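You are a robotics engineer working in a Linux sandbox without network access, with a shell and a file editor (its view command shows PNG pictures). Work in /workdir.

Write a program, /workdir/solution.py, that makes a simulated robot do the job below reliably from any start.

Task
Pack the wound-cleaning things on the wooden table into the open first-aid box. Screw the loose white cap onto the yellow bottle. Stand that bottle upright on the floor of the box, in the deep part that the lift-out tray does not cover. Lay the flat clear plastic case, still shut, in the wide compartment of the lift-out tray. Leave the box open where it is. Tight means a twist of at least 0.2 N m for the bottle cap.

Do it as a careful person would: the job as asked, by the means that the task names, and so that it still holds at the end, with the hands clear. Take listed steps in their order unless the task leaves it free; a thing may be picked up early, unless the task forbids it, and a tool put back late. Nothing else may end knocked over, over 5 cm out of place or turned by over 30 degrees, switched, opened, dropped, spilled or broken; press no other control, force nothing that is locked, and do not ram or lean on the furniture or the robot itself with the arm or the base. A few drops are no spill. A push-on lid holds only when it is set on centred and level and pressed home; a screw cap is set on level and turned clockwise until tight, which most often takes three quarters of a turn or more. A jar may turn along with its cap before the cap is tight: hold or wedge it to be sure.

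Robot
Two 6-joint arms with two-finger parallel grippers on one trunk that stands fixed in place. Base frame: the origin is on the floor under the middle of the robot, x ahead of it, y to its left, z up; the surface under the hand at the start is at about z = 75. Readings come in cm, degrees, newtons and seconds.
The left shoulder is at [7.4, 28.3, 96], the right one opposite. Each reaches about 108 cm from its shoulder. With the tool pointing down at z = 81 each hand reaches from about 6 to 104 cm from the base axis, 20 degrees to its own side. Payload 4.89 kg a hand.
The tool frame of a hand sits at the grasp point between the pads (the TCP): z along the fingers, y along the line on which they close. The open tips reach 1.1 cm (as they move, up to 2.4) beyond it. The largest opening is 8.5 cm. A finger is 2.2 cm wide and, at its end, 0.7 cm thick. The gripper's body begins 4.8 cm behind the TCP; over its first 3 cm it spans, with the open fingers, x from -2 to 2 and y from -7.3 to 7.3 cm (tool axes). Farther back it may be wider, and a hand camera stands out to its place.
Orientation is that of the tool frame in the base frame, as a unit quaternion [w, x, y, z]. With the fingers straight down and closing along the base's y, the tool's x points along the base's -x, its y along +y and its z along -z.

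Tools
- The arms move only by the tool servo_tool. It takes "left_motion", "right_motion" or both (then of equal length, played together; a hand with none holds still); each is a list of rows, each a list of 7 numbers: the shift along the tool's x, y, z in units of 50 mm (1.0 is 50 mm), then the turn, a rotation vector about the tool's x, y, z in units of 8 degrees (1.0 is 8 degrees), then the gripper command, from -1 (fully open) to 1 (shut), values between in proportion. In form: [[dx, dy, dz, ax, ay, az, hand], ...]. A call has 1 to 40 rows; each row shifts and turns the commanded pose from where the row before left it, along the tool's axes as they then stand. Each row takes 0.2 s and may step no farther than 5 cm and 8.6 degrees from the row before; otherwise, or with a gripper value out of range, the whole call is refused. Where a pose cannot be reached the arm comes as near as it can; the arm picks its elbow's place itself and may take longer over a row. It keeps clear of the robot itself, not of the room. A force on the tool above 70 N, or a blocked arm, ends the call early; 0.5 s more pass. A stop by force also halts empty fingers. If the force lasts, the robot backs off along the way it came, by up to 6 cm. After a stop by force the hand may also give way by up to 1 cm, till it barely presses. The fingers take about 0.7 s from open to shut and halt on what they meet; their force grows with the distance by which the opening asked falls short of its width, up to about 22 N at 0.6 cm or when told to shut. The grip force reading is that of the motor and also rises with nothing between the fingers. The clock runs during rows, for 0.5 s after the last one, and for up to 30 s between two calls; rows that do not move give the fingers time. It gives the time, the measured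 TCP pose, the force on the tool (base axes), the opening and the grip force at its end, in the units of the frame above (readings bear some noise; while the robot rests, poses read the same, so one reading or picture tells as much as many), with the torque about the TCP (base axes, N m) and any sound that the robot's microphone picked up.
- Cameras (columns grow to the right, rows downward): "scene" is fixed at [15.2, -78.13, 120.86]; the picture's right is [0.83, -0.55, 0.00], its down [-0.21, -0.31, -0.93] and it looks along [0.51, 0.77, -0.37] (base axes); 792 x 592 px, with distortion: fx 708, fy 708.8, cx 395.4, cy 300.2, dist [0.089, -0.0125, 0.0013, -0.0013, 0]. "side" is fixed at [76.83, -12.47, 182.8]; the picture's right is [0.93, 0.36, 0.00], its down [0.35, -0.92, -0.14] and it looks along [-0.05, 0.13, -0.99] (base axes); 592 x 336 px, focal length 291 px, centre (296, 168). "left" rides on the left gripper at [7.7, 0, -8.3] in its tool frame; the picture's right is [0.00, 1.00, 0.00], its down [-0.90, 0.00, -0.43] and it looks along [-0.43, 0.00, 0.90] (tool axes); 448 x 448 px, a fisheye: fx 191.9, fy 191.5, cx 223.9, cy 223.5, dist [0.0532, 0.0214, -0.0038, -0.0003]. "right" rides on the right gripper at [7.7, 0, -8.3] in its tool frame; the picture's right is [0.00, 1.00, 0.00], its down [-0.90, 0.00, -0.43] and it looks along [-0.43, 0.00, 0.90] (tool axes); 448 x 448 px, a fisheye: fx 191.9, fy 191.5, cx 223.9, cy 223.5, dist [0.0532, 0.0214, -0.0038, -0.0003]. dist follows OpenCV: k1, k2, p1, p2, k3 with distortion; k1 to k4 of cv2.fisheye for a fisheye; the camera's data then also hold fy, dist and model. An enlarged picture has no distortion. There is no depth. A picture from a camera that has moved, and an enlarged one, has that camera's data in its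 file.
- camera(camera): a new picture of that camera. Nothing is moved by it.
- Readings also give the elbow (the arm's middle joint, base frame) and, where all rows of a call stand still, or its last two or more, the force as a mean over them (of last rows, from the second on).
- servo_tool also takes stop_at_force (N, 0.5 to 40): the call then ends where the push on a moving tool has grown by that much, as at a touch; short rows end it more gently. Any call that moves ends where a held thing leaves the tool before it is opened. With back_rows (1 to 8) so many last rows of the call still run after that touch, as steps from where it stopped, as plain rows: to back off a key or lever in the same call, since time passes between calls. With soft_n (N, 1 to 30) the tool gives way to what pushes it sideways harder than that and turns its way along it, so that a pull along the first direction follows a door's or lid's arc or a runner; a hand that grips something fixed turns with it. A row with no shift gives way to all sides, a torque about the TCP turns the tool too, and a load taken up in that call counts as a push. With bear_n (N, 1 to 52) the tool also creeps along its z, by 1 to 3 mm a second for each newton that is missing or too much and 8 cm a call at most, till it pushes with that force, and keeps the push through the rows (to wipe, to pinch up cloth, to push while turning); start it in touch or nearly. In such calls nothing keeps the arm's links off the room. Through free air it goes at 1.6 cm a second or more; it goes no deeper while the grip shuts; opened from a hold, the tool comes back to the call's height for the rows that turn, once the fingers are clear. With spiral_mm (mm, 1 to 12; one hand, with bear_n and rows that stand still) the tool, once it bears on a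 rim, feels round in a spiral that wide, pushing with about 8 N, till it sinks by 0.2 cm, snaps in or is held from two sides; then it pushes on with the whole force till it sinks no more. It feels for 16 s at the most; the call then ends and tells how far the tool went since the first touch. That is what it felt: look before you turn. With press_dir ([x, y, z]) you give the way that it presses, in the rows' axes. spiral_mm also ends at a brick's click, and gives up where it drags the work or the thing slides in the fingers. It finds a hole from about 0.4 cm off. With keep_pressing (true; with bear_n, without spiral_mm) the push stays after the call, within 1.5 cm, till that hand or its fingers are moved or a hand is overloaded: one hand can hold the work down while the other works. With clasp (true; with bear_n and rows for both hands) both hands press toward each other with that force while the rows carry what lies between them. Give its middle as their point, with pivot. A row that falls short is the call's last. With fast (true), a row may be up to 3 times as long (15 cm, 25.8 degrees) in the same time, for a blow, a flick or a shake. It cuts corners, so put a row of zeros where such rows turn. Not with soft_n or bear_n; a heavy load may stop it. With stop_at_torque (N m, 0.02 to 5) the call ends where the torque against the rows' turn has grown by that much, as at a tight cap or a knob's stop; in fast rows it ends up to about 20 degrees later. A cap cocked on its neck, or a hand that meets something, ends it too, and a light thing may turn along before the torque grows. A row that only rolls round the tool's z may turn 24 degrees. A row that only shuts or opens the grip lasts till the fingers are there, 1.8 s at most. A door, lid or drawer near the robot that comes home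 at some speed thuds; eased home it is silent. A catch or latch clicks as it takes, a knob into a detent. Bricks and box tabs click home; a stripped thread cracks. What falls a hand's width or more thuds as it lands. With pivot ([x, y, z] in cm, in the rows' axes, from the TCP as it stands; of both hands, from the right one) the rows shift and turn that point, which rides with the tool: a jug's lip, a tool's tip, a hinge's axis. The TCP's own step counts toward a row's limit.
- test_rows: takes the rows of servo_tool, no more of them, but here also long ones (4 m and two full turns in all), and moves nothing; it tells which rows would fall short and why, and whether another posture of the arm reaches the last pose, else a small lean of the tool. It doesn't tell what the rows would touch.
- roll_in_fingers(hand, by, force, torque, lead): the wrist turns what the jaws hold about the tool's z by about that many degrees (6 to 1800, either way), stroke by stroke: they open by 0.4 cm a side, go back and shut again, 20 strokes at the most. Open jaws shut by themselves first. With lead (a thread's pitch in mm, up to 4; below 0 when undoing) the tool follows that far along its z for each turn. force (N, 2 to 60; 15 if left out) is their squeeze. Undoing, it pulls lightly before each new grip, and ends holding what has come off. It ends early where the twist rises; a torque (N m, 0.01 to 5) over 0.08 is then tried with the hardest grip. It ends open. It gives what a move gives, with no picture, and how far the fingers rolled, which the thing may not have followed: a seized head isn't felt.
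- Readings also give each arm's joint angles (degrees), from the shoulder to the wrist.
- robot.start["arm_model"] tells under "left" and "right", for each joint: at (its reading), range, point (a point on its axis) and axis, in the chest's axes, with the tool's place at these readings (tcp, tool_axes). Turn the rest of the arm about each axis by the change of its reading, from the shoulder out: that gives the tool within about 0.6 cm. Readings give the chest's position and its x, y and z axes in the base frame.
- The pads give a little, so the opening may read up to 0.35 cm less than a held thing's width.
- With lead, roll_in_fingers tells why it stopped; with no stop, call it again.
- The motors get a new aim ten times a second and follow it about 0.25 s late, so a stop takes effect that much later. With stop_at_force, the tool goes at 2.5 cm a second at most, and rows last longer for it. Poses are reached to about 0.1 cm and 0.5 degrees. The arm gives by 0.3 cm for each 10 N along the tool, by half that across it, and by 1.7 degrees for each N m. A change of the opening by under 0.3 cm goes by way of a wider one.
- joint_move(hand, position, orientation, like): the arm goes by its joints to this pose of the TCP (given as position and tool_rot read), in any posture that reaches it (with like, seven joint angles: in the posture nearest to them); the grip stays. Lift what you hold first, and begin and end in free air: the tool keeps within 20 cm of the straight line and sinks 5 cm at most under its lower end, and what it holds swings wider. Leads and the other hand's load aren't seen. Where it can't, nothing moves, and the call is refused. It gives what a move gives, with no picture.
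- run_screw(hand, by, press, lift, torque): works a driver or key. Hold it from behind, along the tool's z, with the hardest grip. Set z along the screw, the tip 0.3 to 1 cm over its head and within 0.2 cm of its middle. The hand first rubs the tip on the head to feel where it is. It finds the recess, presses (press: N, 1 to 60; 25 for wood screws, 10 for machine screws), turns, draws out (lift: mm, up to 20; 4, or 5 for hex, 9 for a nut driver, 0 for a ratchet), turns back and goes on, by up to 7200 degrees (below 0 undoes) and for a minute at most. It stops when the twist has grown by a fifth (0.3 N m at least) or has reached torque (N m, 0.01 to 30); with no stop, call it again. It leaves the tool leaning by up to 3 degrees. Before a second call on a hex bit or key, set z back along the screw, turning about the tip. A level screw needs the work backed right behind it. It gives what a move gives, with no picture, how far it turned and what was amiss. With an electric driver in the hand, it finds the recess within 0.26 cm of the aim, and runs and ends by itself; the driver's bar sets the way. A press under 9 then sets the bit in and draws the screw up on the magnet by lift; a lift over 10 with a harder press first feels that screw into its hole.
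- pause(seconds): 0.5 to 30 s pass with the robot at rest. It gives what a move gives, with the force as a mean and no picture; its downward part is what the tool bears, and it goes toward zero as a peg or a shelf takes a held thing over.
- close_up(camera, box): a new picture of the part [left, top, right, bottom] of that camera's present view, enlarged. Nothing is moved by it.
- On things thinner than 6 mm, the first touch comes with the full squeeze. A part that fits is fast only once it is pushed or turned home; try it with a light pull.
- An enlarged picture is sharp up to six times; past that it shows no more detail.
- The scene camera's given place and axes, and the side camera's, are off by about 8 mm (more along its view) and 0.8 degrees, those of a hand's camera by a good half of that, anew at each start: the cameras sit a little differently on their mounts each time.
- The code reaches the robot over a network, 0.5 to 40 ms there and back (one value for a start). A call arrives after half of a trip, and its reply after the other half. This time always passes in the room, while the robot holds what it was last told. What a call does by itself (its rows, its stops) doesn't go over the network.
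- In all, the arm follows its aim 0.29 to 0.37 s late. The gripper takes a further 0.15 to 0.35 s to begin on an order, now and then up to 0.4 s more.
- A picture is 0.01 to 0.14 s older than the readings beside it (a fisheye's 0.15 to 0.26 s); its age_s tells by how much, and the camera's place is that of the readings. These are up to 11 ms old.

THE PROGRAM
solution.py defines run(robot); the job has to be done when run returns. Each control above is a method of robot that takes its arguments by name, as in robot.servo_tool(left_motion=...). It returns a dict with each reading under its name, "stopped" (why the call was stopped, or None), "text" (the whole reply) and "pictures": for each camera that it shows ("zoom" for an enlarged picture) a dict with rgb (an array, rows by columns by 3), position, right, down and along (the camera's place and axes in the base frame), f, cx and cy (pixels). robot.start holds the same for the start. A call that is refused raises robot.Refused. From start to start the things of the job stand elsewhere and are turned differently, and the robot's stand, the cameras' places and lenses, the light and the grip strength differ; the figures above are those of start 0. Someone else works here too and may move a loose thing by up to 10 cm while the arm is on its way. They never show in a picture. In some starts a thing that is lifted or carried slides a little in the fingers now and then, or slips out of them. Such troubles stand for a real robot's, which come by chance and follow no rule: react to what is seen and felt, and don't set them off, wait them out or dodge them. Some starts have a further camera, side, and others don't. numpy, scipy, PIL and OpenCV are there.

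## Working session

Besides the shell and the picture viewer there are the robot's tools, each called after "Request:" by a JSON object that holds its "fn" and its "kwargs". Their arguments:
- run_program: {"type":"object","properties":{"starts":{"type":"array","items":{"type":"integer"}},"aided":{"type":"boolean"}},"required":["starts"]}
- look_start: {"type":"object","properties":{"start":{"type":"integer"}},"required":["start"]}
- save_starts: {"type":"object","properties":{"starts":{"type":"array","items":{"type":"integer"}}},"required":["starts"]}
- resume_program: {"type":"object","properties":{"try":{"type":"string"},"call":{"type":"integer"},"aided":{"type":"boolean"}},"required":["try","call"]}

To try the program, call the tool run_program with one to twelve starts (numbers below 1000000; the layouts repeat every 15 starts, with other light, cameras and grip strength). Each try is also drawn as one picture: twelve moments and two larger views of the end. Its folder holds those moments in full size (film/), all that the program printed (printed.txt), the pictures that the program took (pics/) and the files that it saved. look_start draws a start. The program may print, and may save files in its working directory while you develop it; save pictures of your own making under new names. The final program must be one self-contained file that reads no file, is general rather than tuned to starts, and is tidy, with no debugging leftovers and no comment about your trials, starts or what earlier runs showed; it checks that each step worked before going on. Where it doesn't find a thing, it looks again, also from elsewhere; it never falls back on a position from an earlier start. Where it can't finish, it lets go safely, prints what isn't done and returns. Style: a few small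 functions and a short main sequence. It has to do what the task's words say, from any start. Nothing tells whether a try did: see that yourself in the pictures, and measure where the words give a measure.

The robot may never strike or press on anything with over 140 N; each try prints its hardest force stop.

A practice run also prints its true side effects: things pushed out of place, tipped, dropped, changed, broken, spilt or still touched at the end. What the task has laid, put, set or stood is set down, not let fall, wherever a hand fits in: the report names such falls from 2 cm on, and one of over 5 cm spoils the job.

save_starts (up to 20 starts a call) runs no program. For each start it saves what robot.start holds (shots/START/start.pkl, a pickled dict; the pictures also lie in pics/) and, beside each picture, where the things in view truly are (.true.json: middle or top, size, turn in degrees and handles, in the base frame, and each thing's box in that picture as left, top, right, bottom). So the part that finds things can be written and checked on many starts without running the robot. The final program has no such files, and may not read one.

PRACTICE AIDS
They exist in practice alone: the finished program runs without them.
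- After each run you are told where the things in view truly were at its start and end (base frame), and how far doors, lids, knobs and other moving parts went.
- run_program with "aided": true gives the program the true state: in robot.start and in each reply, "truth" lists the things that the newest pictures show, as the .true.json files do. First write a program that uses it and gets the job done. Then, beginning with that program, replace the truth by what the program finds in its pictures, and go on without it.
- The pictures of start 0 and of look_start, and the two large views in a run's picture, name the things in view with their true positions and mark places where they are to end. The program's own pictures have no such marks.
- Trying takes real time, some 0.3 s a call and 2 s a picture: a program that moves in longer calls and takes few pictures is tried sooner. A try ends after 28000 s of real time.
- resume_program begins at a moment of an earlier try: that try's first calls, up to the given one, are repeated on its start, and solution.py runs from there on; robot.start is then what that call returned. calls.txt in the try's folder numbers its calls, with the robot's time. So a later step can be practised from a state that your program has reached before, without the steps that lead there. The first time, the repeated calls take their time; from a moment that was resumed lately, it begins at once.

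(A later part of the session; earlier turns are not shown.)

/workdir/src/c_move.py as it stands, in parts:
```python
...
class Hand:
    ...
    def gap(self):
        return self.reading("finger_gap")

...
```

```bash
cd /workdir && cat src/b_sight.py; cat dev/wrap.py; cat dev/build.sh
```

```text
# ---------------------------------------------------------------- shapes of the things

@dataclass(frozen=True)
class Thing:
    name: str
    parts: tuple      # convex parts, the largest first: (points, the image that shows them)
    round: bool
    doubt: float      # a fit counts if more than this share of the outline is borne out


def lathed(*profile):
    """Points on rings given as (radius, z)."""
    angles = np.radians(np.arange(5, 360, 10))
    return np.array([(r * np.cos(a), r * np.sin(a), z) for r, z in profile for a in angles])


def oblong(*profile):
    """Points on rounded rectangles given as (length, width, corner radius, z)."""
    return np.array([point + np.sign(point) * (length / 2 - r, width / 2 - r, 0)
                     for length, width, r, z in profile for point in lathed((r, z))])


BODY = lathed((1.95, 0), (2.15, 0.5), (2.15, 6), (1.9, 6.8), (1.5, 7.4), (1, 7.9))
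NECK = lathed((0.97, 7.8), (0.97, 9.4))
SCREWED_HOME = 8.0    # height of the cap's lower edge on the bottle
TOP = lathed((1.43, SCREWED_HOME), (1.43, 9.7))
SHELL = oblong((11.95, 5.95, 0.8, 0), (12.25, 6.3, 1, 2.3), (12.25, 6.3, 1, 2.65))
LID = oblong((12, 6.1, 1, 2), (12, 6.1, 1, 2.4))
TUB = oblong((14, 21.5, 3, 0), (17.6, 25.5, 4.6, 9.5), (17.6, 25.5, 4.6, 10.05))

BOTTLE = Thing("bottle", ((BODY, "yellow"), (NECK, "yellow")), True, 0.42)
CAPPED = Thing("capped bottle", ((BODY, "yellow"), (TOP, "pale")), True, 0.42)
CAP = Thing("cap", ((lathed((1.44, 0), (1.44, 1.7)), "pale"),), True, 0.75)
CASE = Thing("case", ((SHELL, "pale"),), False, 0.55)
BOX = Thing("box", ((TUB, "pale"),), False, 0.15)
PACKED_BOTTLE = Thing("bottle in the box", ((BODY, "warmer"), (TOP, "pale")), True, 0.38)
HELD_CASE = Thing("case in the hand", ((SHELL, "bluer"),), False, 0.4)
PACKED_CASE = Thing("case in the tray", ((LID, "bluer"),), False, 0.45)


# ---------------------------------------------------------------- seeing

class Lens:
    """A hand camera where a picture was taken; fix is its mount's shift and turn."""

    def __init__(self, picture, fix):
        axes = np.array([picture["right"], picture["down"], picture["along"]])
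        self.position = np.array(picture["position"]) + fix[:3] @ axes
        self.axes = Rotation.from_rotvec(fix[3:], degrees=True).as_matrix() @ axes
        self.focal = np.array([picture["f"], picture["fy"]])
        self.centre = np.array([picture["cx"], picture["cy"]])
        self.dist = np.array(picture["dist"])

    def project(self, points):
        local = (points - self.position) @ self.axes.T
        off = np.linalg.norm(local[..., :2], axis=-1, keepdims=True) + 1e-9
        angle = np.arctan2(off, local[..., 2:])
        bent = angle * np.polyval([*self.dist[::-1], 1], angle ** 2)
        return local[..., :2] / off * bent * self.focal + self.centre

    def on_plane(self, pixels, z):
        flat = cv2.fisheye.undistortPoints(((pixels - self.centre) / self.focal)[None],
                                           np.eye(3), self.dist)[0]
        rays = np.c_[flat, np.ones(len(flat))] @ self.axes
        return self.position + rays * (z - self.position[2]) / rays[:, 2:]


def sample(image, pixels):
    return cv2.remap(image, pixels.astype(np.float32), None, cv2.INTER_LINEAR,
                     borderValue=np.nan)


def unhidden(picture, gap):
    """The pixels that lie inside the image circle and clear of the gripper."""
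    v, u = np.indices(picture["rgb"].shape[:2]) - np.c_[[picture["cy"], picture["cx"]]][..., None]
    fingers = (v > 13) & (abs(u) > 9 * gap - 10)
    return ~fingers & (v < 100) & (np.hypot(u, v) < 214)


def hues(picture):
    """Blue against red and green, and red against green."""
    red, green, blue = np.moveaxis(picture["rgb"].astype(np.float32) + 3, -1, 0)
    return np.stack([2 * blue / (red + green), red / green], -1)


def wood_hues(pictures):
    middle = np.concatenate([hues(p)[60:230, 110:340].reshape(-1, 2) for p in pictures])
    warm = middle[middle[:, 0] < 1.2 * np.percentile(middle[:, 0], 30)]
    return np.median(warm, 0)


class View(Lens):
    """A picture as images that are about 1 on a thing and 0 on what lies behind it.

    "pale" and "yellow" show things on the wood, "bluer" and "warmer" things in the white box.
    """

    def __init__(self, picture, gap, fix, wood):
        super().__init__(picture, fix)
        pale, red = np.moveaxis(hues(picture) / wood - 1, -1, 0)
        red = cv2.GaussianBlur(red, (0, 0), 1.2)
        label = np.clip(pale, 0, 0.6) * np.clip((red + 0.06) / 0.05, 0, 1)
        yellow = np.maximum(np.clip(-pale, 0, 0.6) * (red > -0.2), label)
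        hidden = np.where(unhidden(picture, gap), 0, np.nan)
        tint = pale - np.median(np.append(pale[pale + hidden > 0.8], 1))
        bluer = ndimage.grey_closing(cv2.GaussianBlur(tint, (0, 0), 1), 7)
        images = {"pale": pale, "yellow": ndimage.grey_closing(yellow, 5) / 0.6,
                  "bluer": np.clip(6 * bluer, 0, 1), "warmer": np.clip(-2 * tint, 0, 1)}
        self.images = {name: np.float32(image + hidden) for name, image in images.items()}


def table_matches(first, second):
    """Pixels at which two pictures show the same spots of the table."""
    step = 0.15
    x, y = first["position"][:2]
    grid = np.stack(np.meshgrid(np.arange(x - 35, x + 35, step), np.arange(y - 40, y + 40, step),
                                [TABLE + 0.3], indexing="ij"), -1)[:, :, 0]
    lenses, grains, mask = [Lens(p, np.zeros(6)) for p in (first, second)], [], True
    for picture, lens in zip((first, second), lenses):
        pixels = lens.project(grid)
        grey = np.log(np.nan_to_num(sample(picture["rgb"].mean(-1), pixels)) + 8)
        grain = cv2.GaussianBlur(grey, (0, 0), 0.8) - cv2.GaussianBlur(grey, (0, 0), 5)
        grains.append(np.clip(128 + 300 * grain, 0, 255).astype(np.uint8))
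        mask = mask & (sample(np.float32(unhidden(picture, 0)), pixels) == 1)
    mask = cv2.erode(mask.astype(np.uint8), np.ones((21, 21)))
    here = cv2.goodFeaturesToTrack(grains[0], 300, 0.002, 5, mask=mask, blockSize=7)
    there = cv2.calcOpticalFlowPyrLK(*grains, here, None, winSize=(15, 15), maxLevel=2)[0]
    patches = [[cv2.getRectSubPix(grain, (15, 15), spot[0].tolist()) for spot in spots]
               for grain, spots in zip(grains, (here, there))]
    alike = [cv2.matchTemplate(a, b, cv2.TM_CCOEFF_NORMED)[0, 0] > 0.8 for a, b in zip(*patches)]
    return [lens.project(grid[0, 0] + np.pad(spots[alike, 0, ::-1] * step, ((0, 0), (0, 1))))
            for lens, spots in zip(lenses, (here, there))]


def mount_error(pictures):
    """The camera's shift and turn on its mount that make the pictures agree on the table."""
    pairs = [(a, b, *table_matches(a, b)) for a, b in itertools.combinations(pictures, 2)]

    def misses(fix):
        return np.concatenate([Lens(b, fix).project(Lens(a, fix).on_plane(p, TABLE + 0.3)) - q
                               for a, b, p, q in pairs if len(p)]).ravel()

    fix = least_squares(misses, np.zeros(6), loss="soft_l1", f_scale=0.3).x
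    return least_squares(misses, fix, loss="cauchy", f_scale=0.2).x


def outline(view, thing, pose):
    """For each part: its colour, spots on the thing's outline, and the outline's normals there."""
    pixels = [view.project(placed(points, pose)) for points, _ in thing.parts]
    hulls = [ConvexHull(p) for p in pixels]
    spacing = sum(hull.area for hull in hulls) / 100
    for (points, colour), hull in zip(thing.parts, hulls):
        corners = np.r_[hull.vertices, hull.vertices[0]]
        sides = np.diff(hull.points[corners], axis=0)
        lengths = np.linalg.norm(sides, axis=1, keepdims=True)
        along = np.interp(np.arange(spacing / 2, hull.area, spacing),
                          np.r_[0, lengths.cumsum()], range(len(corners)))
        side, share = along.astype(int), along[:, None] % 1
        spots = points[corners[side]] * (1 - share) + points[corners[side + 1]] * share
        normals = (sides / lengths)[side, ::-1] * (1, -1)
        at = np.c_[view.project(placed(spots, pose)), np.ones(len(spots))]
        free = np.all([(at @ h.equations.T).max(1) > (-9 if h is hull else 1) for h in hulls], 0)
        if free.any():
            yield colour, spots[free], normals[free]


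def edges(view, colour, spots, normals, pose, reach):
    """The picture's edges within reach of these spots; which spots show, and which lie on one."""
    pixels = view.project(placed(spots, pose))
    scale = view.focal[0] / np.linalg.norm(placed(spots, pose) - view.position, axis=1).mean()
    steps = np.arange(-reach * scale - 4, reach * scale + 4, 0.25)
    profiles = sample(view.images[colour], pixels[:, None] + steps[:, None] * normals[:, None])
    slopes = -4 * ndimage.gaussian_filter1d(profiles, 4, axis=1, order=1, truncate=2.5)[:, 10:-10]
    steps = steps[10:-10]
    seen = np.isfinite(slopes[:, len(steps) // 2])
    slopes = np.nan_to_num(slopes) * (1 - 0.4 * (steps / steps[0]) ** 2)
    offsets, found = steps[slopes.argmax(1)], seen & (slopes.max(1) > 0.07)
    targets = pixels + offsets[:, None] * normals
    close = found & (abs(offsets) < 0.5 + 0.08 * scale)
    return (view, spots[found], targets[found], normals[found], scale), seen.sum(), close.sum()


def fit(views, thing, pose, free=None, within=1.5):
    """Fit the thing's outline; gives the pose and the share of the outline that is borne out."""
    pose = np.array(pose, float)
    free = list(free or ((0, 1) if thing.round else (0, 1, 3)))

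    def misses(values):
        pose[free] = values
        return np.concatenate([((view.project(placed(spots, pose)) - targets) * normals).sum(1)
                               / scale for view, spots, targets, normals, scale in found])

    for reach in (*np.geomspace(within, 0.15, 5), None):
        found, seen, close = zip(*[edges(view, *part, pose, reach or 0.3)
                                   for view in views for part in outline(view, thing, pose)])
        if sum(len(f[1]) for f in found) < 20:
            return pose, 0.0
        if reach:
            pose[free] = least_squares(misses, pose[free], loss="cauchy", f_scale=reach / 4,
                                       max_nfev=12).x
    return pose, sum(close) / max(sum(seen), 40)


def top_view(views, colour, z):
    """Mean of an image over the map at a height; NaN where no picture shows it."""
    layers = [sample(view.images[colour], view.project(MAP + z * UP)) for view in views]
    return np.ma.masked_invalid(layers).mean(0).filled(np.nan)


def table_top(views):
    """The cells of the map that lie within the outline of the wood."""
    labels, _ = ndimage.label(ndimage.binary_opening(top_view(views, "pale", 0) < 0.5, iterations=4))
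    wood = np.argwhere(labels == np.bincount(labels.ravel(), labels.ravel() > 0).argmax())
    return filled(wood, MAP.shape[:2])


def filled(cells, shape):
    """An image that is true within the convex hull of some (row, column) points."""
    hull = cv2.convexHull(np.round(cells[:, ::-1]).astype(np.int32))
    return cv2.fillConvexPoly(np.zeros(shape, np.uint8), hull, 1) > 0


def guesses(views, thing):
    """The poses on the table at which the pictures look most like the thing, and how much."""
    points, colour = thing.parts[0]
    layers = [top_view(views, colour, z) for z in np.linspace(0.2, 0.9, 4) * points[:, 2].max()]
    match = np.float32(np.clip(np.nan_to_num(layers), 0, 1).mean(0) * table_top(views))
    yaws, scores = [0] if thing.round else range(-90, 90, 10), []
    for yaw in yaws:
        inside = filled(placed(points, np.r_[0, 0, 0, yaw, 0, 0])[:, :2] / CELL + 40, (81, 81))
        away = ndimage.distance_transform_edt(~inside) * CELL
        around = (away > 0.4) & (away < 1.6)
        scores.append(cv2.filter2D(match, -1, inside / inside.sum() - around / around.sum()))
    best = np.max(scores, 0)
    peaks = np.argwhere((best == ndimage.maximum_filter(best, 7)) & (best > 0.55 * best.max()))
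    peaks = sorted(map(tuple, peaks), key=lambda cell: -best[cell])[:8]
    return [(np.r_[MAP[cell], yaws[np.argmax([s[cell] for s in scores])], 0, 0], best[cell])
            for cell in peaks]


def locate(views, thing):
    """The thing's pose on the table, or None if the pictures don't show it."""
    within = max(1.5, thing.parts[0][0][:, :2].max() / 3)
    fits = [(*fit(views, thing, pose, within=within), likeness)
            for pose, likeness in guesses(views, thing)]
    sound = [(support * likeness, pose) for pose, support, likeness in fits if support > thing.doubt]
    return max(sound, key=lambda pair: pair[0])[1] if sound else None


def confirm(view, thing, pose, within=1.5, free=None):
    """The thing's exact pose, which must be near the expected one."""
    seen, support = fit([view], thing, pose, free, within)
    check(support > thing.doubt and apart(seen, pose) < within,
          f"the {thing.name} is not seen where it should be")
    return seen




# ======== dev logging wrapper
import pickle, time as _time
np.set_printoptions(precision=2,suppress=True,linewidth=200)
LOG=open('log.txt','w'); TR={}; CNT=[0]
def log(*a): print(*a,file=LOG,flush=True)
NM={'bottle':'antiseptic bottle','capped bottle':'antiseptic bottle','bottle in the box':'antiseptic bottle','cap':'bottle cap','case':'clear plastic case','case in the hand':'clear plastic case','case in the tray':'clear plastic case','box':'first-aid box'}
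def _tr(n):
    t=TR.get(n); return '' if not t else f"{n.split()[-1]}{t['centre'][:2]} z{t['foot_top_z'][0]} y{t['yaw']:.0f} t{t['tilt']}"
def _upd(rep):
    for t in rep.get('truth',[]):
        if t['name']=='bottle cap' and 'centre' in t and t['centre'][2]>84.5 and t['centre'][1]<-5 and t['centre'][0]>80: continue
        TR[t['name']]=t
_call=Hand.call
def call(self,control,**a):
    _call(self,control,**a); r=self.readings; _upd(r)
    if control=='servo_tool':
        R=self.axes; lim={k:v for k,v in a.items() if 'motion' not in k}
        log(f"{r['time']:6.1f} {self.side[0]} n{len(a[self.side+'_motion'])}",self.position,f"yaw{np.degrees(np.arctan2(-R[0,1],R[1,1])):.0f} gap{self.gap}",'F',self.reading('wrist_force'),'T',self.reading('torque'),f"j6 {self.reading('joint angles')[6]:.0f}",lim or '',(r['stopped'] or '')[:75],*( [_tr(n) for n in ('antiseptic bottle','bottle cap','clear plastic case')] if self.opening==0 and TR else []))
        extra=[l[:200] for l in r['text'].split('\n') if l.strip() and not l.startswith(('left','right','chest','time','stopped'))]
        if extra: log('       TEXT',extra)
    if control=='camera':
        CNT[0]+=1; pickle.dump(dict(r['pictures'][self.side],T=dict(TR),tcp=(self.position,self.axes),hand=self.side,gap=float(self.gap),cal=self.calibration),open(f'{CNT[0]:03d}_{self.side}.pkl','wb'))
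Hand.call=call
_fit=fit
def fit(views,thing,pose,free=None,within=1.5):
    p,s=_fit(views,thing,pose,free,within)
    if len(views)==1 or s>thing.doubt: log(f'   FIT#{CNT[0]} {thing.name} x{len(views)}',p,f'sup {s:.2f} d{apart(p,pose):.2f}',_tr(NM[thing.name]))
    return p,s
_route=route
def route(cost,start,wanted):
    w=_route(cost,start,wanted); c=[cost[int(round((p[0]-MAP[0,0,0])/CELL)),int(round((p[1]-MAP[0,0,1])/CELL))] for p in w]
    log('   ROUTE',start[:2],'->',w[-1,:2],'wanted',wanted[:2],'least room %.1f'%(8-np.sqrt((max(c)-1)/3)))
    im=cv2.cvtColor(np.uint8((8-np.sqrt((cost-1)/3))*30),cv2.COLOR_GRAY2BGR)
    for p in w: im[int(round((p[0]-MAP[0,0,0])/CELL)),int(round((p[1]-MAP[0,0,1])/CELL))]=(0,0,255)
    cv2.imwrite(f'route{CNT[0]:03d}.png',im[::-1,::-1]); return w
route=route
_init=Trouble.__init__
def _ti(self,*a): log('TROUBLE',*a); _init(self,*a)
Trouble.__init__=_ti
cd /workdir; cat src/a_head.py src/b_sight.py src/c_move.py src/d_job.py > solution.py
[ "$1" = dev ] && cat dev/wrap.py >> solution.py
python3 -c "import ast;ast.parse(open('solution.py').read())"; wc -l solution.py
```

```bash
cd /workdir && ls runs/015_start27 runs/015_start27/film | head -60; grep -n "" runs/015_start27/log.txt | cut -c1-330 | sed -n '60,135p'
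```

```text
runs/015_start27:
001_left.pkl
002_left.pkl
003_left.pkl
004_left.pkl
005_left.pkl
006_right.pkl
007_right.pkl
008_right.pkl
009_right.pkl
010_right.pkl
011_left.pkl
012_left.pkl
013_left.pkl
014_right.pkl
015_right.pkl
016_right.pkl
017_right.pkl
018_left.pkl
019_left.pkl
020_left.pkl
021_right.pkl
022_left.pkl
023_left.pkl
024_left.pkl
025_left.pkl
026_left.pkl
027_right.pkl
028_right.pkl
029_right.pkl
030_right.pkl
031_right.pkl
032_left.pkl
033_left.pkl
034_left.pkl
035_left.pkl
036_left.pkl
037_left.pkl
038_left.pkl
039_left.pkl
040_right.pkl
041_right.pkl
042_right.pkl
043_right.pkl
044_right.pkl
045_left.pkl
046_left.pkl
047_left.pkl
048_left.pkl
049_left.pkl
050_left.pkl
051_left.pkl
052_left.pkl
053_right.pkl
054_right.pkl
055_right.pkl
056_right.pkl
057_right.pkl
058_left.pkl
059_left.pkl
60: 143.7 l n3 [43.73  2.41 88.41] yaw60 gap2.67 F [0.3 0.4 0.7] T [-0.02  0.    0.  ] j6 92   bottle[43.5, 2.4] z75.0 y-1 t0 cap[43.7, 2.4] z85.9 y-93 t1 case[69.0, -46.3] z75.0 y-163 t0
61: 146.2 l n20 [43.84  2.42 87.01] yaw60 gap2.67 F [-0.7 -0.4  1.1] T [ 0.01 -0.02 -0.01] j6 92 {'stop_at_force': 3} stopped in row 10 (left hand): the force on the tool changed by as much as  bottle[43.5, 2.4] z75.0 y-1 t0 cap[43.9, 2.4] z84.5 y-93 t1 case[69.0, -46.3] z75.0 y-163 t0
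62: 153.0 l n2 [43.53  2.39 85.81] yaw60 gap2.67 F [-0.1  0.2  0.4] T [ 0.   -0.01  0.03] j6 92 {'bear_n': 8, 'spiral_mm': 4} stopped in row 2 (left hand): it sank and bears again, or is held from two  bottle[43.6, 2.4] z75.0 y-1 t0 cap[43.6, 2.3] z83.3 y-93 t0 case[69.0, -46.3] z75.0 y-163 t0
63:       TEXT ['the left tool went since the first touch: [-0.3, 0.0, -1.2]']
64: 154.3 l n1 [43.54  2.39 85.81] yaw60 gap4.52 F [-0.2  0.3 -0.5] T [0.   0.04 0.01] j6 92  
65: 155.5 l n3 [43.75  2.52 85.89] yaw60 gap4.52 F [ 0.7  0.2 -0.1] T [ 0.   -0.03  0.01] j6 92  
66: 157.4 l n1 [43.71  2.53 85.89] yaw60 gap2.67 F [-1.9  0.5 -0.1] T [ 0.01  0.05 -0.01] j6 92   bottle[43.6, 2.4] z75.0 y-1 t0 cap[43.6, 2.3] z83.3 y-93 t0 case[69.0, -46.3] z75.0 y-163 t0
67: 164.0 l n30 [43.63  2.36 85.74] yaw-120 gap2.67 F [-5.7 -5.1  5.2] T [-0.04  0.14  0.05] j6 -88 {'bear_n': 5, 'stop_at_torque': 0.25}  bottle[43.7, 2.5] z75.0 y-1 t0 cap[43.7, 2.6] z83.1 y87 t1 case[69.0, -46.3] z75.0 y-163 t0
68: 166.5 l n1 [43.55  2.29 85.72] yaw-120 gap4.51 F [ 0.   0.3 -0.2] T [0.01 0.01 0.05] j6 -88  
69: 170.2 l n15 [43.7   2.54 85.56] yaw-30 gap4.51 F [0.4 0.2 0.3] T [ 0.03  0.   -0.03] j6 2  
70: 173.8 l n15 [43.75  2.5  85.85] yaw60 gap4.51 F [ 0.2  0.7 -0.1] T [ 0.01 -0.03 -0.01] j6 92  
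71: 175.7 l n1 [43.71  2.52 85.85] yaw60 gap2.64 F [-2.4  1.6 -0.6] T [0.05 0.06 0.02] j6 92   bottle[43.6, 2.4] z75.0 y-1 t0 cap[43.6, 2.5] z83.2 y87 t0 case[69.0, -46.3] z75.0 y-163 t0
72: 182.2 l n30 [43.67  2.32 85.71] yaw-108 gap2.64 F [-1.   1.7  0.4] T [ 0.02  0.08 -0.29] j6 -76 {'bear_n': 5, 'stop_at_torque': 0.25} stopped in row 29 (left hand): the torque grew by the amount asked; the com bottle[43.7, 2.5] z75.0 y-1 t0 cap[43.7, 2.4] z83.0 y-81 t0 case[69.0, -46.3] z75.0 y-163 t0
73: 184.0 l n6 [43.73  2.34 85.7 ] yaw-111 gap2.64 F [-2.4 -1.8 -0.3] T [-0.03  0.07  0.34] j6 -79   bottle[43.7, 2.5] z75.0 y-2 t0 cap[43.8, 2.4] z83.0 y-84 t0 case[69.0, -46.3] z75.0 y-163 t0
74: 185.2 l n1 [43.72  2.33 85.71] yaw-111 gap4.13 F [-0.4 -1.  -0.1] T [0.03 0.02 0.  ] j6 -79  
75: 186.9 l n5 [43.68  2.15 93.86] yaw-111 gap4.13 F [0.7 0.1 0.3] T [ 0.05  0.05 -0.02] j6 -79  
76:   FIT#21 capped bottle x1 [43.88  2.42 75.    0.    0.    0.  ] sup 0.47 d0.57 bottle[43.7, 2.5] z75.0 y-1 t0
77:   FIT#21 cap x1 [43.88  2.42 83.02  0.    0.    0.  ] sup 0.64 d0.00 cap[43.7, 2.4] z83.0 y-83 t0
78: 192.4 l n18 [ 52.08  42.18 103.76] yaw0 gap4.13 F [ 0.3 -0.3 -0.2] T [ 0.02 -0.03 -0.01] j6 -17  
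79: 193.7 l n3 [ 52.01  41.96 104.04] yaw-0 gap4.13 F [0.1 0.  0.4] T [0.04 0.03 0.  ] j6 -17  
80: 195.1 l n1 [ 52.01  41.95 104.03] yaw-0 gap8.52 F [-0.3  0.5  0.1] T [0.   0.01 0.  ] j6 -17  
81: 196.3 r n1 [44.    1.77 79.61] yaw-68 gap5.81 F [ 0.1  0.6 -0.6] T [-0.04 -0.03  0.03] j6 48  
82: 198.0 r n5 [43.64  1.7  87.56] yaw-68 gap5.81 F [ 0.2 -0.1 -0.1] T [-0.03  0.01  0.06] j6 48  
83: 199.4 r n4 [43.68  1.85 91.11] yaw-68 gap5.81 F [-0.2 -0.2  0. ] T [0.   0.   0.03] j6 49  
84: 203.7 r n18 [ 55.42 -40.   103.65] yaw0 gap5.81 F [ 0.4  0.1 -0.2] T [ 0.01 -0.01  0.04] j6 -13  
85: 204.9 r n3 [ 54.9  -39.95 104.03] yaw0 gap5.81 F [-0.2 -0.9 -0.2] T [0.   0.   0.05] j6 -14  
86: 206.4 r n1 [ 54.91 -39.95 104.03] yaw0 gap8.52 F [ 0.  -0.9  0.3] T [ 0.03  0.01 -0.01] j6 -14  
87: 210.2 l n16 [64.11  4.53 94.41] yaw-70 gap8.52 F [-0.5  0.7 -0.1] T [ 0.03 -0.04 -0.01] j6 -46  
88: 214.7 l n13 [68.05  9.74 94.69] yaw0 gap8.52 F [-1.  -1.   0.8] T [-0.02  0.01 -0.03] j6 15  
89: 218.9 l n12 [64.17 15.81 94.47] yaw70 gap8.52 F [ 0.4  0.7 -0.5] T [ 0.    0.   -0.05] j6 78  
90: 223.4 l n13 [63.53  9.93 92.63] yaw0 gap8.52 F [-0.2  0.3  0.6] T [-0.03  0.03  0.  ] j6 12  
91: 227.2 l n10 [71.97 10.04 98.98] yaw-0 gap8.52 F [-0.4 -0.2  0.3] T [ 0.   -0.01  0.01] j6 16  
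92: 232.1 l n15 [ 52.03  41.83 104.03] yaw0 gap8.52 F [ 0.3  0.2 -0.6] T [-0.01  0.02 -0.01] j6 -17  
93: 235.5 r n13 [ 65.02 -27.79  94.7 ] yaw-70 gap8.52 F [ 0.7 -0.1  1.1] T [-0.04  0.    0.01] j6 67  
94: 239.7 r n12 [ 69.2  -22.07  94.49] yaw-0 gap8.52 F [ 0.8 -0.2 -0.9] T [ 0.02  0.01 -0.04] j6 6  
95: 244.2 r n13 [ 65.18 -16.27  94.29] yaw70 gap8.52 F [0.9 0.1 0.5] T [ 0.03 -0.01  0.  ] j6 -55  
96: 248.6 r n13 [ 64.56 -22.06  92.98] yaw0 gap8.52 F [-0.4 -0.2  0.4] T [-0.01 -0.01  0.  ] j6 4  
97: 252.5 r n10 [ 73.12 -21.89  98.75] yaw-0 gap8.52 F [-0.3 -0.2 -0.7] T [ 0.02  0.01 -0.02] j6 6  
98: 256.6 r n11 [ 54.92 -40.02 104.21] yaw0 gap8.52 F [ 0.3 -0.9 -1.3] T [ 0.    0.02 -0.02] j6 -14  
99:   FIT#31 box x10 [95.49  8.73 75.    1.2   0.    0.  ] sup 0.62 d0.56 box[95.7, 8.9] z75.0 y-89 t0
100:   FIT#31 box x10 [104.67 -20.95  75.    44.02   0.     0.  ] sup 0.16 d6.69 box[95.7, 8.9] z75.0 y-89 t0
101:   FIT#31 capped bottle x10 [43.8   2.43 75.    0.    0.    0.  ] sup 0.69 d0.70 bottle[43.7, 2.4] z75.0 y-1 t0
102: 259.7 l n1 [ 52.04  41.82 104.03] yaw0 gap8.52 F [0.  0.2 0.1] T [0.01 0.02 0.02] j6 -17  
103: 263.6 l n16 [43.99  2.22 92.8 ] yaw0 gap8.52 F [-0.1 -0.6  0.1] T [ 0.02  0.01 -0.02] j6 32  
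104: 264.8 l n3 [43.81  2.54 92.81] yaw0 gap8.52 F [0.2 1.  0.4] T [-0.02 -0.01 -0.01] j6 32  
105:   FIT#32 capped bottle x1 [43.78  2.38 75.    0.    0.    0.  ] sup 0.69 d0.05 bottle[43.7, 2.4] z75.0 y-1 t0
106: 269.7 l n15 [43.76  2.72 86.95] yaw0 gap8.52 F [ 0.6 -0.1 -0.6] T [-0.01  0.01 -0.02] j6 32 {'stop_at_force': 3} 
107:   FIT#33 capped bottle x1 [43.73  2.43 75.    0.    0.    0.  ] sup 0.78 d0.07 bottle[43.7, 2.4] z75.0 y-1 t0
108: 274.3 l n13 [43.69  2.29 81.55] yaw0 gap8.52 F [0.4 0.3 0.2] T [-0.01  0.03  0.  ] j6 32 {'stop_at_force': 3} 
109:   FIT#34 capped bottle x1 [43.72  2.47 75.    0.    0.    0.  ] sup 0.81 d0.04 bottle[43.7, 2.4] z75.0 y-1 t0
110: 277.9 l n1 [43.68  2.28 81.55] yaw0 gap4.2 F [0.4 0.1 0.1] T [ 0.    0.01 -0.02] j6 32   bottle[43.7, 2.3] z75.0 y-1 t0 cap[43.7, 2.2] z83.0 y-82 t0 case[69.0, -46.3] z75.0 y-163 t0
111:   ROUTE [43.72  2.47] -> [79.5  4.5] wanted [79.5  4.5] least room 7.9
112: 279.1 l n3 [43.8   2.3  82.81] yaw0 gap4.2 F [-0.6  0.5 -0.1] T [-0.03 -0.03  0.01] j6 32   bottle[43.8, 2.3] z75.0 y0 t0 cap[43.8, 2.2] z83.0 y-82 t0 case[69.0, -46.3] z75.0 y-163 t0
113: 282.8 l n15 [79.41  4.61 83.  ] yaw1 gap4.2 F [ 0.3  0.6 -0.4] T [ 0.02 -0.06  0.03] j6 19   bottle[79.0, 4.6] z75.0 y1 t2 cap[79.1, 4.5] z83.0 y-81 t2 case[69.0, -46.3] z75.0 y-163 t0
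114: 283.9 l n12 [79.43  4.53 83.01] yaw1 gap4.2 F [0.2 0.3 0. ] T [-0.01 -0.06  0.  ] j6 19 {'stop_at_force': 3} stopped in row 3 (left hand): the force on the tool changed by as much as w bottle[79.0, 4.5] z75.0 y1 t2 cap[79.1, 4.4] z83.0 y-81 t2 case[69.0, -46.3] z75.0 y-163 t0
115:TROUBLE the capped bottle does not come to rest on the table
116: 285.7 l n6 [79.54  4.26 93.54] yaw1 gap4.2 F [ 0.7 -0.5 -0.2] T [-0.03  0.   -0.02] j6 19   bottle[79.1, 4.3] z85.5 y1 t2 cap[79.2, 4.1] z93.6 y-81 t2 case[69.0, -46.3] z75.0 y-163 t0
117: 289.2 l n14 [43.46  2.43 93.73] yaw0 gap4.2 F [ 0.   0.1 -0.9] T [0.   0.02 0.01] j6 32   bottle[43.0, 2.4] z85.7 y0 t2 cap[43.2, 2.3] z93.7 y-82 t2 case[69.0, -46.3] z75.0 y-163 t0
118: 290.8 l n5 [43.88  2.24 85.32] yaw0 gap4.2 F [-0.4  0.4 -0.5] T [0.   0.03 0.  ] j6 32   bottle[43.4, 2.2] z77.3 y0 t2 cap[43.6, 2.1] z85.3 y-82 t2 case[69.0, -46.3] z75.0 y-163 t0
119: 292.9 l n7 [43.79  2.39 83.14] yaw0 gap4.2 F [-0.3 -0.3 -0.6] T [-0.01  0.01  0.  ] j6 32 {'stop_at_force': 3}  bottle[43.4, 2.4] z75.1 y0 t2 cap[43.5, 2.3] z83.1 y-82 t2 case[69.0, -46.3] z75.0 y-163 t0
120: 294.0 l n14 [43.83  2.39 82.99] yaw0 gap4.2 F [0.2 0.1 0.9] T [ 0.02 -0.06  0.02] j6 32 {'stop_at_force': 3} stopped in row 3 (left hand): the force on the tool changed by as much as w bottle[43.4, 2.4] z75.0 y0 t2 cap[43.5, 2.3] z83.0 y-82 t2 case[69.0, -46.3] z75.0 y-163 t0
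121: 295.3 l n1 [43.83  2.39 82.99] yaw0 gap5.75 F [-0.4 -0.1  0.7] T [-0.03 -0.01 -0.04] j6 32  
122: 296.9 l n5 [43.82  2.35 91.02] yaw0 gap5.75 F [-1.4  0.2  0.7] T [-0.01  0.    0.01] j6 32  
123: 301.0 l n17 [ 52.26  42.04 104.06] yaw-1 gap5.75 F [ 0.8 -0.7  0.1] T [-0.03  0.01  0.01] j6 -17  
124: 302.2 l n3 [ 52.03  42.01 104.06] yaw-0 gap5.75 F [ 0.4  0.1 -0.2] T [0.03 0.02 0.  ] j6 -17  
125: 303.6 l n1 [ 52.03  42.01 104.06] yaw0 gap8.51 F [ 0.4 -0.1  0.1] T [ 0.    0.02 -0.03] j6 -16  
126: 307.1 l n14 [57.7  10.22 94.46] yaw-70 gap8.51 F [ 0.4 -1.  -0.2] T [ 0.01  0.01 -0.02] j6 -48  
127: 311.6 l n13 [62.51 15.97 94.44] yaw-0 gap8.51 F [-0.3  0.1 -0.4] T [ 0.03  0.01 -0.03] j6 11  
128: 316.0 l n13 [58.1  21.78 94.49] yaw70 gap8.51 F [-0.4 -0.4 -1. ] T [ 0.03 -0.03  0.01] j6 72  
129: 320.5 l n13 [57.62 15.89 92.69] yaw0 gap8.51 F [ 0.5 -0.2  0.7] T [-0.04  0.01  0.01] j6 9  
130: 324.3 l n10 [65.97 16.04 98.95] yaw-0 gap8.51 F [ 0.1 -0.2 -0.7] T [-0.01  0.    0.01] j6 12  
131: 328.6 l n12 [ 52.17  41.89 104.12] yaw0 gap8.51 F [-0.5 -0.6  0.1] T [-0.01 -0.04 -0.03] j6 -17  
132: 332.0 r n13 [ 59.07 -21.73  94.36] yaw-70 gap8.52 F [ 0.7 -0.3 -0.1] T [-0.02  0.03  0.01] j6 73  
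133: 336.3 r n12 [ 63.21 -16.09  94.58] yaw-0 gap8.52 F [0.  0.3 0.1] T [-0.01  0.02  0.  ] j6 11  
134: 340.7 r n13 [ 59.22 -10.34  94.57] yaw70 gap8.52 F [ 0.4  1.  -0.5] T [-0.01  0.04 -0.02] j6 -48  
135: 345.2 r n13 [ 58.48 -15.78  92.8 ] yaw-0 gap8.52 F [ 0.   0.3 -0.7] T [0.02 0.02 0.01] j6 9  
```

```bash
cd /workdir && for d in runs/013_start* runs/014_start* runs/015_start*; do echo "== $d"; grep -A5 -B1 "ROUTE" $d/log.txt | python3 -c "
import sys,re
out=[]
for l in sys.stdin:
    if l.startswith('--'):
        print('   ',' | '.join(out)); out=[]; continue
    m=re.match(r'\s*[\d.]+ ([lr]) n\d+ \[\s*(\S+)\s+(\S+)\s+([\d.]+)\s*\].*gap([\d.]+).*bottle\[.*?\] z([\d.]+) y\S+ t(\d+).*case\[.*?\] z([\d.]+) y\S+ t(\d+)',l)
    if m:
        z=float(m[4]); 
        if m[1]=='l': out.append(f'b g{m[5]} h{z-75:.2f} off{z-float(m[6]):.2f} t{m[7]}')
        else: out.append(f'c g{m[5]} h{z-75:.2f} off{z-float(m[8]):.2f} t{m[9]}')
print('   ',' | '.join(out))
"; done
```

```text
== runs/013_start15
    b g4.26 h6.68 off6.68 t0 | b g4.26 h7.81 off6.71 t0 | b g4.26 h8.13 off6.73 t0 | b g4.26 h6.70 off6.70 t0
    b g4.29 h6.88 off6.88 t0 | b g4.29 h8.11 off6.91 t0 | b g4.29 h7.78 off6.88 t1 | b g4.29 h6.89 off6.89 t1
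    c g6.58 h2.64 off2.64 t0 | c g6.58 h5.64 off2.64 t0 | c g6.58 h5.71 off2.71 t0 | c g6.58 h4.24 off2.64 t0 | c g6.58 h2.66 off2.66 t0
== runs/014_start16
    b g4.28 h6.80 off6.80 t0 | b g4.28 h7.92 off6.72 t0 | b g4.28 h7.94 off6.84 t1 | b g4.28 h6.80 off6.80 t0
    b g4.25 h6.84 off6.84 t0 | b g4.25 h7.94 off6.84 t1 | b g4.25 h8.08 off6.88 t0 | b g4.25 h6.83 off6.83 t0
    c g6.58 h2.54 off2.54 t0 | c g6.58 h5.73 off2.53 t0 | c g6.58 h6.04 off2.54 t0 | c g6.58 h3.96 off2.56 t0 | c g6.58 h2.55 off2.55 t0
== runs/014_start17
    b g4.27 h6.80 off6.80 t0 | b g4.27 h7.98 off6.78 t0 | b g4.27 h7.86 off6.86 t0 | b g4.27 h6.82 off6.82 t0
    b g4.25 h6.84 off6.84 t0 | b g4.25 h7.95 off6.85 t0 | b g4.25 h8.14 off6.84 t1 | b g4.25 h6.85 off6.85 t1
    c g6.55 h2.58 off2.58 t0 | c g6.55 h5.69 off2.59 t0 | c g6.55 h5.73 off2.63 t0 | c g6.55 h4.03 off2.63 t0 | c g6.55 h2.58 off2.58 t0
== runs/014_start18
    b g4.19 h6.60 off6.60 t0 | b g4.19 h7.81 off6.61 t0 | b g4.19 h7.93 off6.63 t0 | b g4.19 h6.59 off6.59 t0
    b g4.13 h6.88 off6.88 t0 | b g4.13 h8.08 off6.88 t0 | b g4.13 h7.97 off6.87 t0 | b g4.13 h6.88 off6.88 t0
    c g6.54 h2.57 off2.57 t0 | c g6.54 h5.85 off2.55 t0 | c g6.54 h5.48 off2.58 t0 | c g6.54 h3.89 off2.59 t0 | c g6.54 h2.58 off2.58 t0
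== runs/014_start19
    b g4.25 h6.89 off6.89 t0 | b g4.25 h7.98 off6.88 t0 | b g4.25 h7.96 off6.86 t0 | b g4.25 h6.88 off6.88 t0
    b g4.27 h6.82 off6.82 t0 | b g4.27 h7.97 off6.77 t0 | b g4.27 h7.97 off6.87 t0 | b g4.27 h6.79 off6.79 t0
    c g6.56 h2.57 off2.57 t0 | c g6.56 h5.77 off2.57 t0 | c g6.56 h5.70 off2.60 t0 | c g6.56 h3.97 off2.57 t0 | c g6.56 h2.56 off2.56 t0
== runs/014_start20
    b g4.32 h6.82 off6.82 t0 | b g4.32 h7.93 off6.83 t0 | b g4.32 h8.18 off6.78 t0 | b g4.32 h6.85 off6.85 t0
    b g4.29 h6.71 off6.71 t0 | b g4.29 h7.88 off6.68 t0 | b g4.29 h8.08 off6.68 t0 | b g4.29 h6.71 off6.71 t0
    c g6.57 h2.54 off2.54 t0 | c g6.57 h5.65 off2.55 t0 | c g6.57 h5.76 off2.66 t1 | c g6.57 h4.08 off2.58 t1 | c g6.57 h2.51 off2.51 t0
== runs/014_start21
    b g4.15 h6.87 off6.87 t0 | b g4.15 h8.02 off6.92 t0 | b g4.15 h8.00 off6.90 t0 | b g4.15 h6.90 off6.90 t0
    b g4.15 h6.71 off6.71 t0 | b g4.15 h7.95 off6.75 t0 | b g4.15 h8.19 off6.79 t1 | b g4.15 h6.73 off6.73 t1
    c g6.54 h2.49 off2.49 t0 | c g6.54 h5.67 off2.47 t0 | c g6.54 h5.81 off2.61 t1 | c g6.54 h4.06 off2.56 t1 | c g6.54 h2.57 off2.57 t0
== runs/014_start22
    b g4.3 h6.68 off6.68 t0 | b g4.3 h7.98 off6.68 t0 | b g4.3 h7.97 off6.67 t0 | b g4.3 h6.70 off6.70 t0
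    b g4.27 h6.79 off6.79 t0 | b g4.27 h7.99 off6.79 t0 | b g4.25 h8.01 off6.81 t0 | b g4.25 h6.79 off6.79 t0
    c g6.58 h2.57 off2.57 t0 | c g6.58 h5.73 off2.53 t0 | c g0.0 h5.91 off5.91 t0
    c g6.57 h2.53 off2.53 t0 | c g6.57 h5.74 off2.54 t0 | c g6.57 h5.63 off2.53 t0 | c g6.57 h4.03 off2.53 t0 | c g6.57 h2.51 off2.51 t0
== runs/015_start21
    b g4.16 h6.74 off6.74 t0 | b g4.16 h7.89 off6.79 t0 | b g4.16 h8.07 off6.77 t0 | b g4.16 h6.75 off6.75 t0
    b g4.15 h6.86 off6.86 t0 | b g4.15 h8.00 off6.90 t0 | b g4.15 h8.09 off6.89 t1 | b g4.15 h6.88 off6.88 t1
    c g6.55 h2.53 off2.53 t0 | c g6.55 h5.75 off2.55 t0 | c g6.55 h5.68 off2.48 t0 | c g6.55 h4.07 off2.57 t0 | c g6.55 h2.53 off2.53 t0
== runs/015_start23
    b g4.25 h6.75 off6.75 t0 | b g4.25 h7.96 off6.76 t0 | b g4.25 h8.07 off6.77 t0 | b g4.25 h6.77 off6.77 t0
    b g4.24 h6.81 off6.81 t0 | b g4.24 h7.99 off6.79 t0 | b g4.24 h7.83 off6.83 t0 | b g4.24 h6.81 off6.81 t0
    c g6.57 h2.56 off2.56 t0 | c g6.57 h5.60 off2.50 t0 | c g6.57 h5.98 off2.58 t1 | c g6.57 h3.95 off2.65 t1 | c g6.57 h2.59 off2.59 t1
== runs/015_start24
    b g4.28 h6.75 off6.75 t0 | b g4.28 h7.96 off6.76 t0 | b g4.28 h8.05 off6.75 t0 | b g4.28 h6.77 off6.77 t0
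    b g4.28 h6.87 off6.87 t0 | b g4.28 h8.00 off6.90 t0 | b g4.2 h8.19 off8.09 t0 | b g4.2 h8.13 off8.13 t0 | b g4.2 h18.78 off8.18 t1
    b g4.15 h6.80 off6.80 t0 | b g4.15 h7.95 off6.75 t0 | b g4.15 h7.91 off7.31 t1 | b g4.15 h7.34 off7.34 t1
    c g6.56 h2.53 off2.53 t0 | c g6.56 h5.63 off2.53 t0 | c g6.56 h5.71 off2.61 t1 | c g6.56 h4.03 off2.63 t1 | c g6.56 h2.55 off2.55 t1
== runs/015_start25
    b g4.16 h6.87 off6.87 t0 | b g4.16 h8.03 off6.83 t0 | b g4.16 h8.00 off8.00 t1 | b g4.16 h7.99 off7.99 t0 | b g4.16 h18.86 off7.96 t0
    b g4.14 h6.72 off6.72 t0 | b g4.14 h7.97 off6.77 t0 | b g4.14 h7.85 off6.75 t0 | b g4.14 h6.75 off6.75 t0
    b g4.16 h6.79 off6.79 t0 | b g4.16 h8.01 off6.81 t0 | b g4.16 h7.99 off7.29 t0 | b g4.16 h7.32 off7.32 t0
    c g6.55 h2.61 off2.61 t0 | c g6.55 h5.69 off2.59 t0 | c g6.55 h5.67 off2.67 t0 | c g6.55 h3.99 off2.69 t0 | c g6.55 h2.63 off2.63 t0
== runs/015_start26
    b g4.18 h6.76 off6.76 t0 | b g4.18 h7.87 off6.77 t0 | b g4.18 h7.96 off6.76 t0 | b g4.18 h6.74 off6.74 t0
    b g4.2 h6.82 off6.82 t0 | b g4.2 h7.98 off6.78 t0 | b g4.2 h7.96 off6.86 t0 | b g4.2 h6.82 off6.82 t0
    c g6.58 h2.48 off2.48 t0 | c g6.58 h5.68 off2.48 t0 | c g6.58 h5.44 off2.44 t0 | c g6.58 h4.04 off2.54 t0 | c g6.58 h2.46 off2.46 t0
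== runs/015_start27
    b g4.2 h6.92 off6.92 t0 | b g4.2 h8.03 off6.93 t0 | b g4.16 h8.22 off7.42 t0 | b g4.16 h7.42 off7.42 t0
    b g4.2 h6.55 off6.55 t0 | b g4.2 h7.81 off7.81 t0 | b g4.2 h8.00 off8.00 t2 | b g4.2 h8.01 off8.01 t2 | b g4.2 h18.54 off8.04 t2
    b g4.19 h6.85 off6.85 t0 | b g4.19 h8.10 off6.80 t0 | b g4.2 h7.92 off8.12 t26 | b g4.2 h7.92 off8.12 t26 | b g4.2 h18.82 off8.12 t24
    b g4.2 h6.71 off6.71 t0 | b g4.2 h7.93 off7.93 t1 | b g4.2 h8.10 off7.90 t0 | b g4.2 h7.88 off7.88 t0 | b g4.2 h18.64 off7.94 t0
    b g4.18 h6.68 off6.68 t0 | b g4.18 h7.90 off6.70 t0 | b g4.21 h8.01 off8.01 t0 | b g4.21 h8.04 off8.04 t0 | b g4.21 h18.47 off8.07 t0
    b g4.18 h6.84 off6.84 t0 | b g4.18 h8.08 off6.88 t0 | b g4.2 h7.61 off7.81 t37 | b g4.2 h7.52 off7.82 t37
== runs/015_start28
    b g4.27 h6.75 off6.75 t0 | b g4.27 h7.84 off6.74 t0 | b g4.27 h8.16 off6.76 t0 | b g4.27 h6.75 off6.75 t0
    b g4.29 h6.73 off6.73 t0 | b g4.29 h7.97 off6.77 t0 | b g4.25 h8.08 off7.98 t2 | b g4.25 h7.98 off7.98 t2 | b g4.25 h18.57 off7.97 t2
    b g4.25 h6.71 off6.71 t0 | b g4.25 h7.95 off6.75 t0 | b g4.22 h8.05 off6.75 t0 | b g4.22 h6.73 off6.73 t0
    c g6.55 h2.53 off2.53 t0 | c g6.55 h5.67 off2.47 t0 | c g0.0 h5.66 off5.66 t0
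    c g6.58 h2.38 off2.38 t0 | c g6.58 h5.69 off2.39 t0 | c g0.01 h5.73 off5.73 t0
    c g6.56 h2.50 off2.50 t0 | c g6.56 h5.65 off2.45 t0 | c g0.02 h5.78 off5.78 t0
== runs/015_start29
    b g4.17 h6.79 off6.79 t0 | b g4.17 h8.07 off6.77 t0 | b g4.17 h7.97 off7.97 t0 | b g4.17 h7.96 off7.96 t0 | b g4.17 h18.78 off8.18 t2
    b g4.17 h6.90 off6.90 t0 | b g4.17 h8.07 off6.87 t0 | b g4.17 h8.03 off6.93 t0 | b g4.17 h6.89 off6.89 t0
```

```bash
cd /workdir && ls runs; grep -l "left the tool" runs/*/*.txt | head -30; grep -h "left the tool" runs/*/log.txt runs/*/printed.txt 2>/dev/null | cut -c1-260 | head -30
```

```text
002_start0
003_start0
003_start4
003_start7
003_start8
004_start0
004_start4
004_start7
005_start0
005_start7
006_start0
007_start0
008_start0
009_start6
010_start0
010_start6
011_start1
011_start2
011_start3
012_start10
012_start11
012_start12
012_start13
012_start14
012_start4
012_start5
012_start7
012_start8
012_start9
013_start15
014_start16
014_start17
014_start18
014_start19
014_start20
014_start21
014_start22
015_start21
015_start23
015_start24
015_start25
015_start26
015_start27
015_start28
015_start29
runs/009_start6/log.txt
runs/010_start0/log.txt
runs/010_start0/printed.txt
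runs/010_start6/log.txt
runs/011_start2/log.txt
runs/011_start3/log.txt
runs/012_start13/log.txt
runs/014_start22/log.txt
runs/015_start28/log.txt
STOP stopped in row 20 (right hand): the held thing left the tool; the commanded pose is now the measured one
STOP stopped in row 1 (left hand): the held thing left the tool; the commanded pose is now the 
STOP stopped in row 6 (right hand): the held thing left the tool; the commanded pose is now the
STOP stopped in row 5 (left hand): the held thing left the tool; the commanded pose is now the 
STOP stopped in row 6 (right hand): the held thing left the tool; the commanded pose is now the
STOP stopped in row 6 (left hand): the held thing left the tool; the commanded pose is now the 
 516.4 r n27 [49.55  5.93 80.91] yaw18 gap0.0 F [-0.9 -1.2  1. ] T [ 0.12 -0.09  0.01] j6 18  stopped in row 20 (right hand): the held thing left the tool; the commanded bottle[84.2, 8.4] z75.3 y-123 t0 cap[84.2, 8.3] z83.3 y-90 t0 case[43.9, -4.3] z75.0 y30 t
 518.6 r n29 [ 49.64 -18.56  80.66] yaw12 gap0.0 F [ 1.   0.  -0.8] T [ 0.02 -0.03 -0.03] j6 1  stopped in row 16 (right hand): the held thing left the tool; the commanded bottle[89.4, 3.2] z75.3 y-76 t0 cap[89.4, 3.1] z83.3 y-51 t0 case[50.3, -31.3] z75.0 y-1
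 604.4 r n19 [51.03 -6.09 80.73] yaw9 gap0.01 F [-0.3  0.1 -0.3] T [-0.07 -0.01 -0.03] j6 16  stopped in row 11 (right hand): the held thing left the tool; the commanded bottle[89.4, 3.2] z75.3 y-76 t0 cap[89.4, 3.1] z83.3 y-51 t0 case[50.4, -19.4] z75.0 y-163
 695.7 r n16 [69.4   7.52 80.78] yaw1 gap0.02 F [-0.7 -0.3  0.5] T [ 0.01 -0.01  0.01] j6 27  stopped in row 16 (right hand): the held thing left the tool; the commanded bottle[89.4, 3.2] z75.3 y-76 t0 cap[89.4, 3.1] z83.3 y-51 t0 case[69.2, 6.9] z75.0 y-177 t
    if 'left the tool' in s.last['stopped']: raise Slip
```

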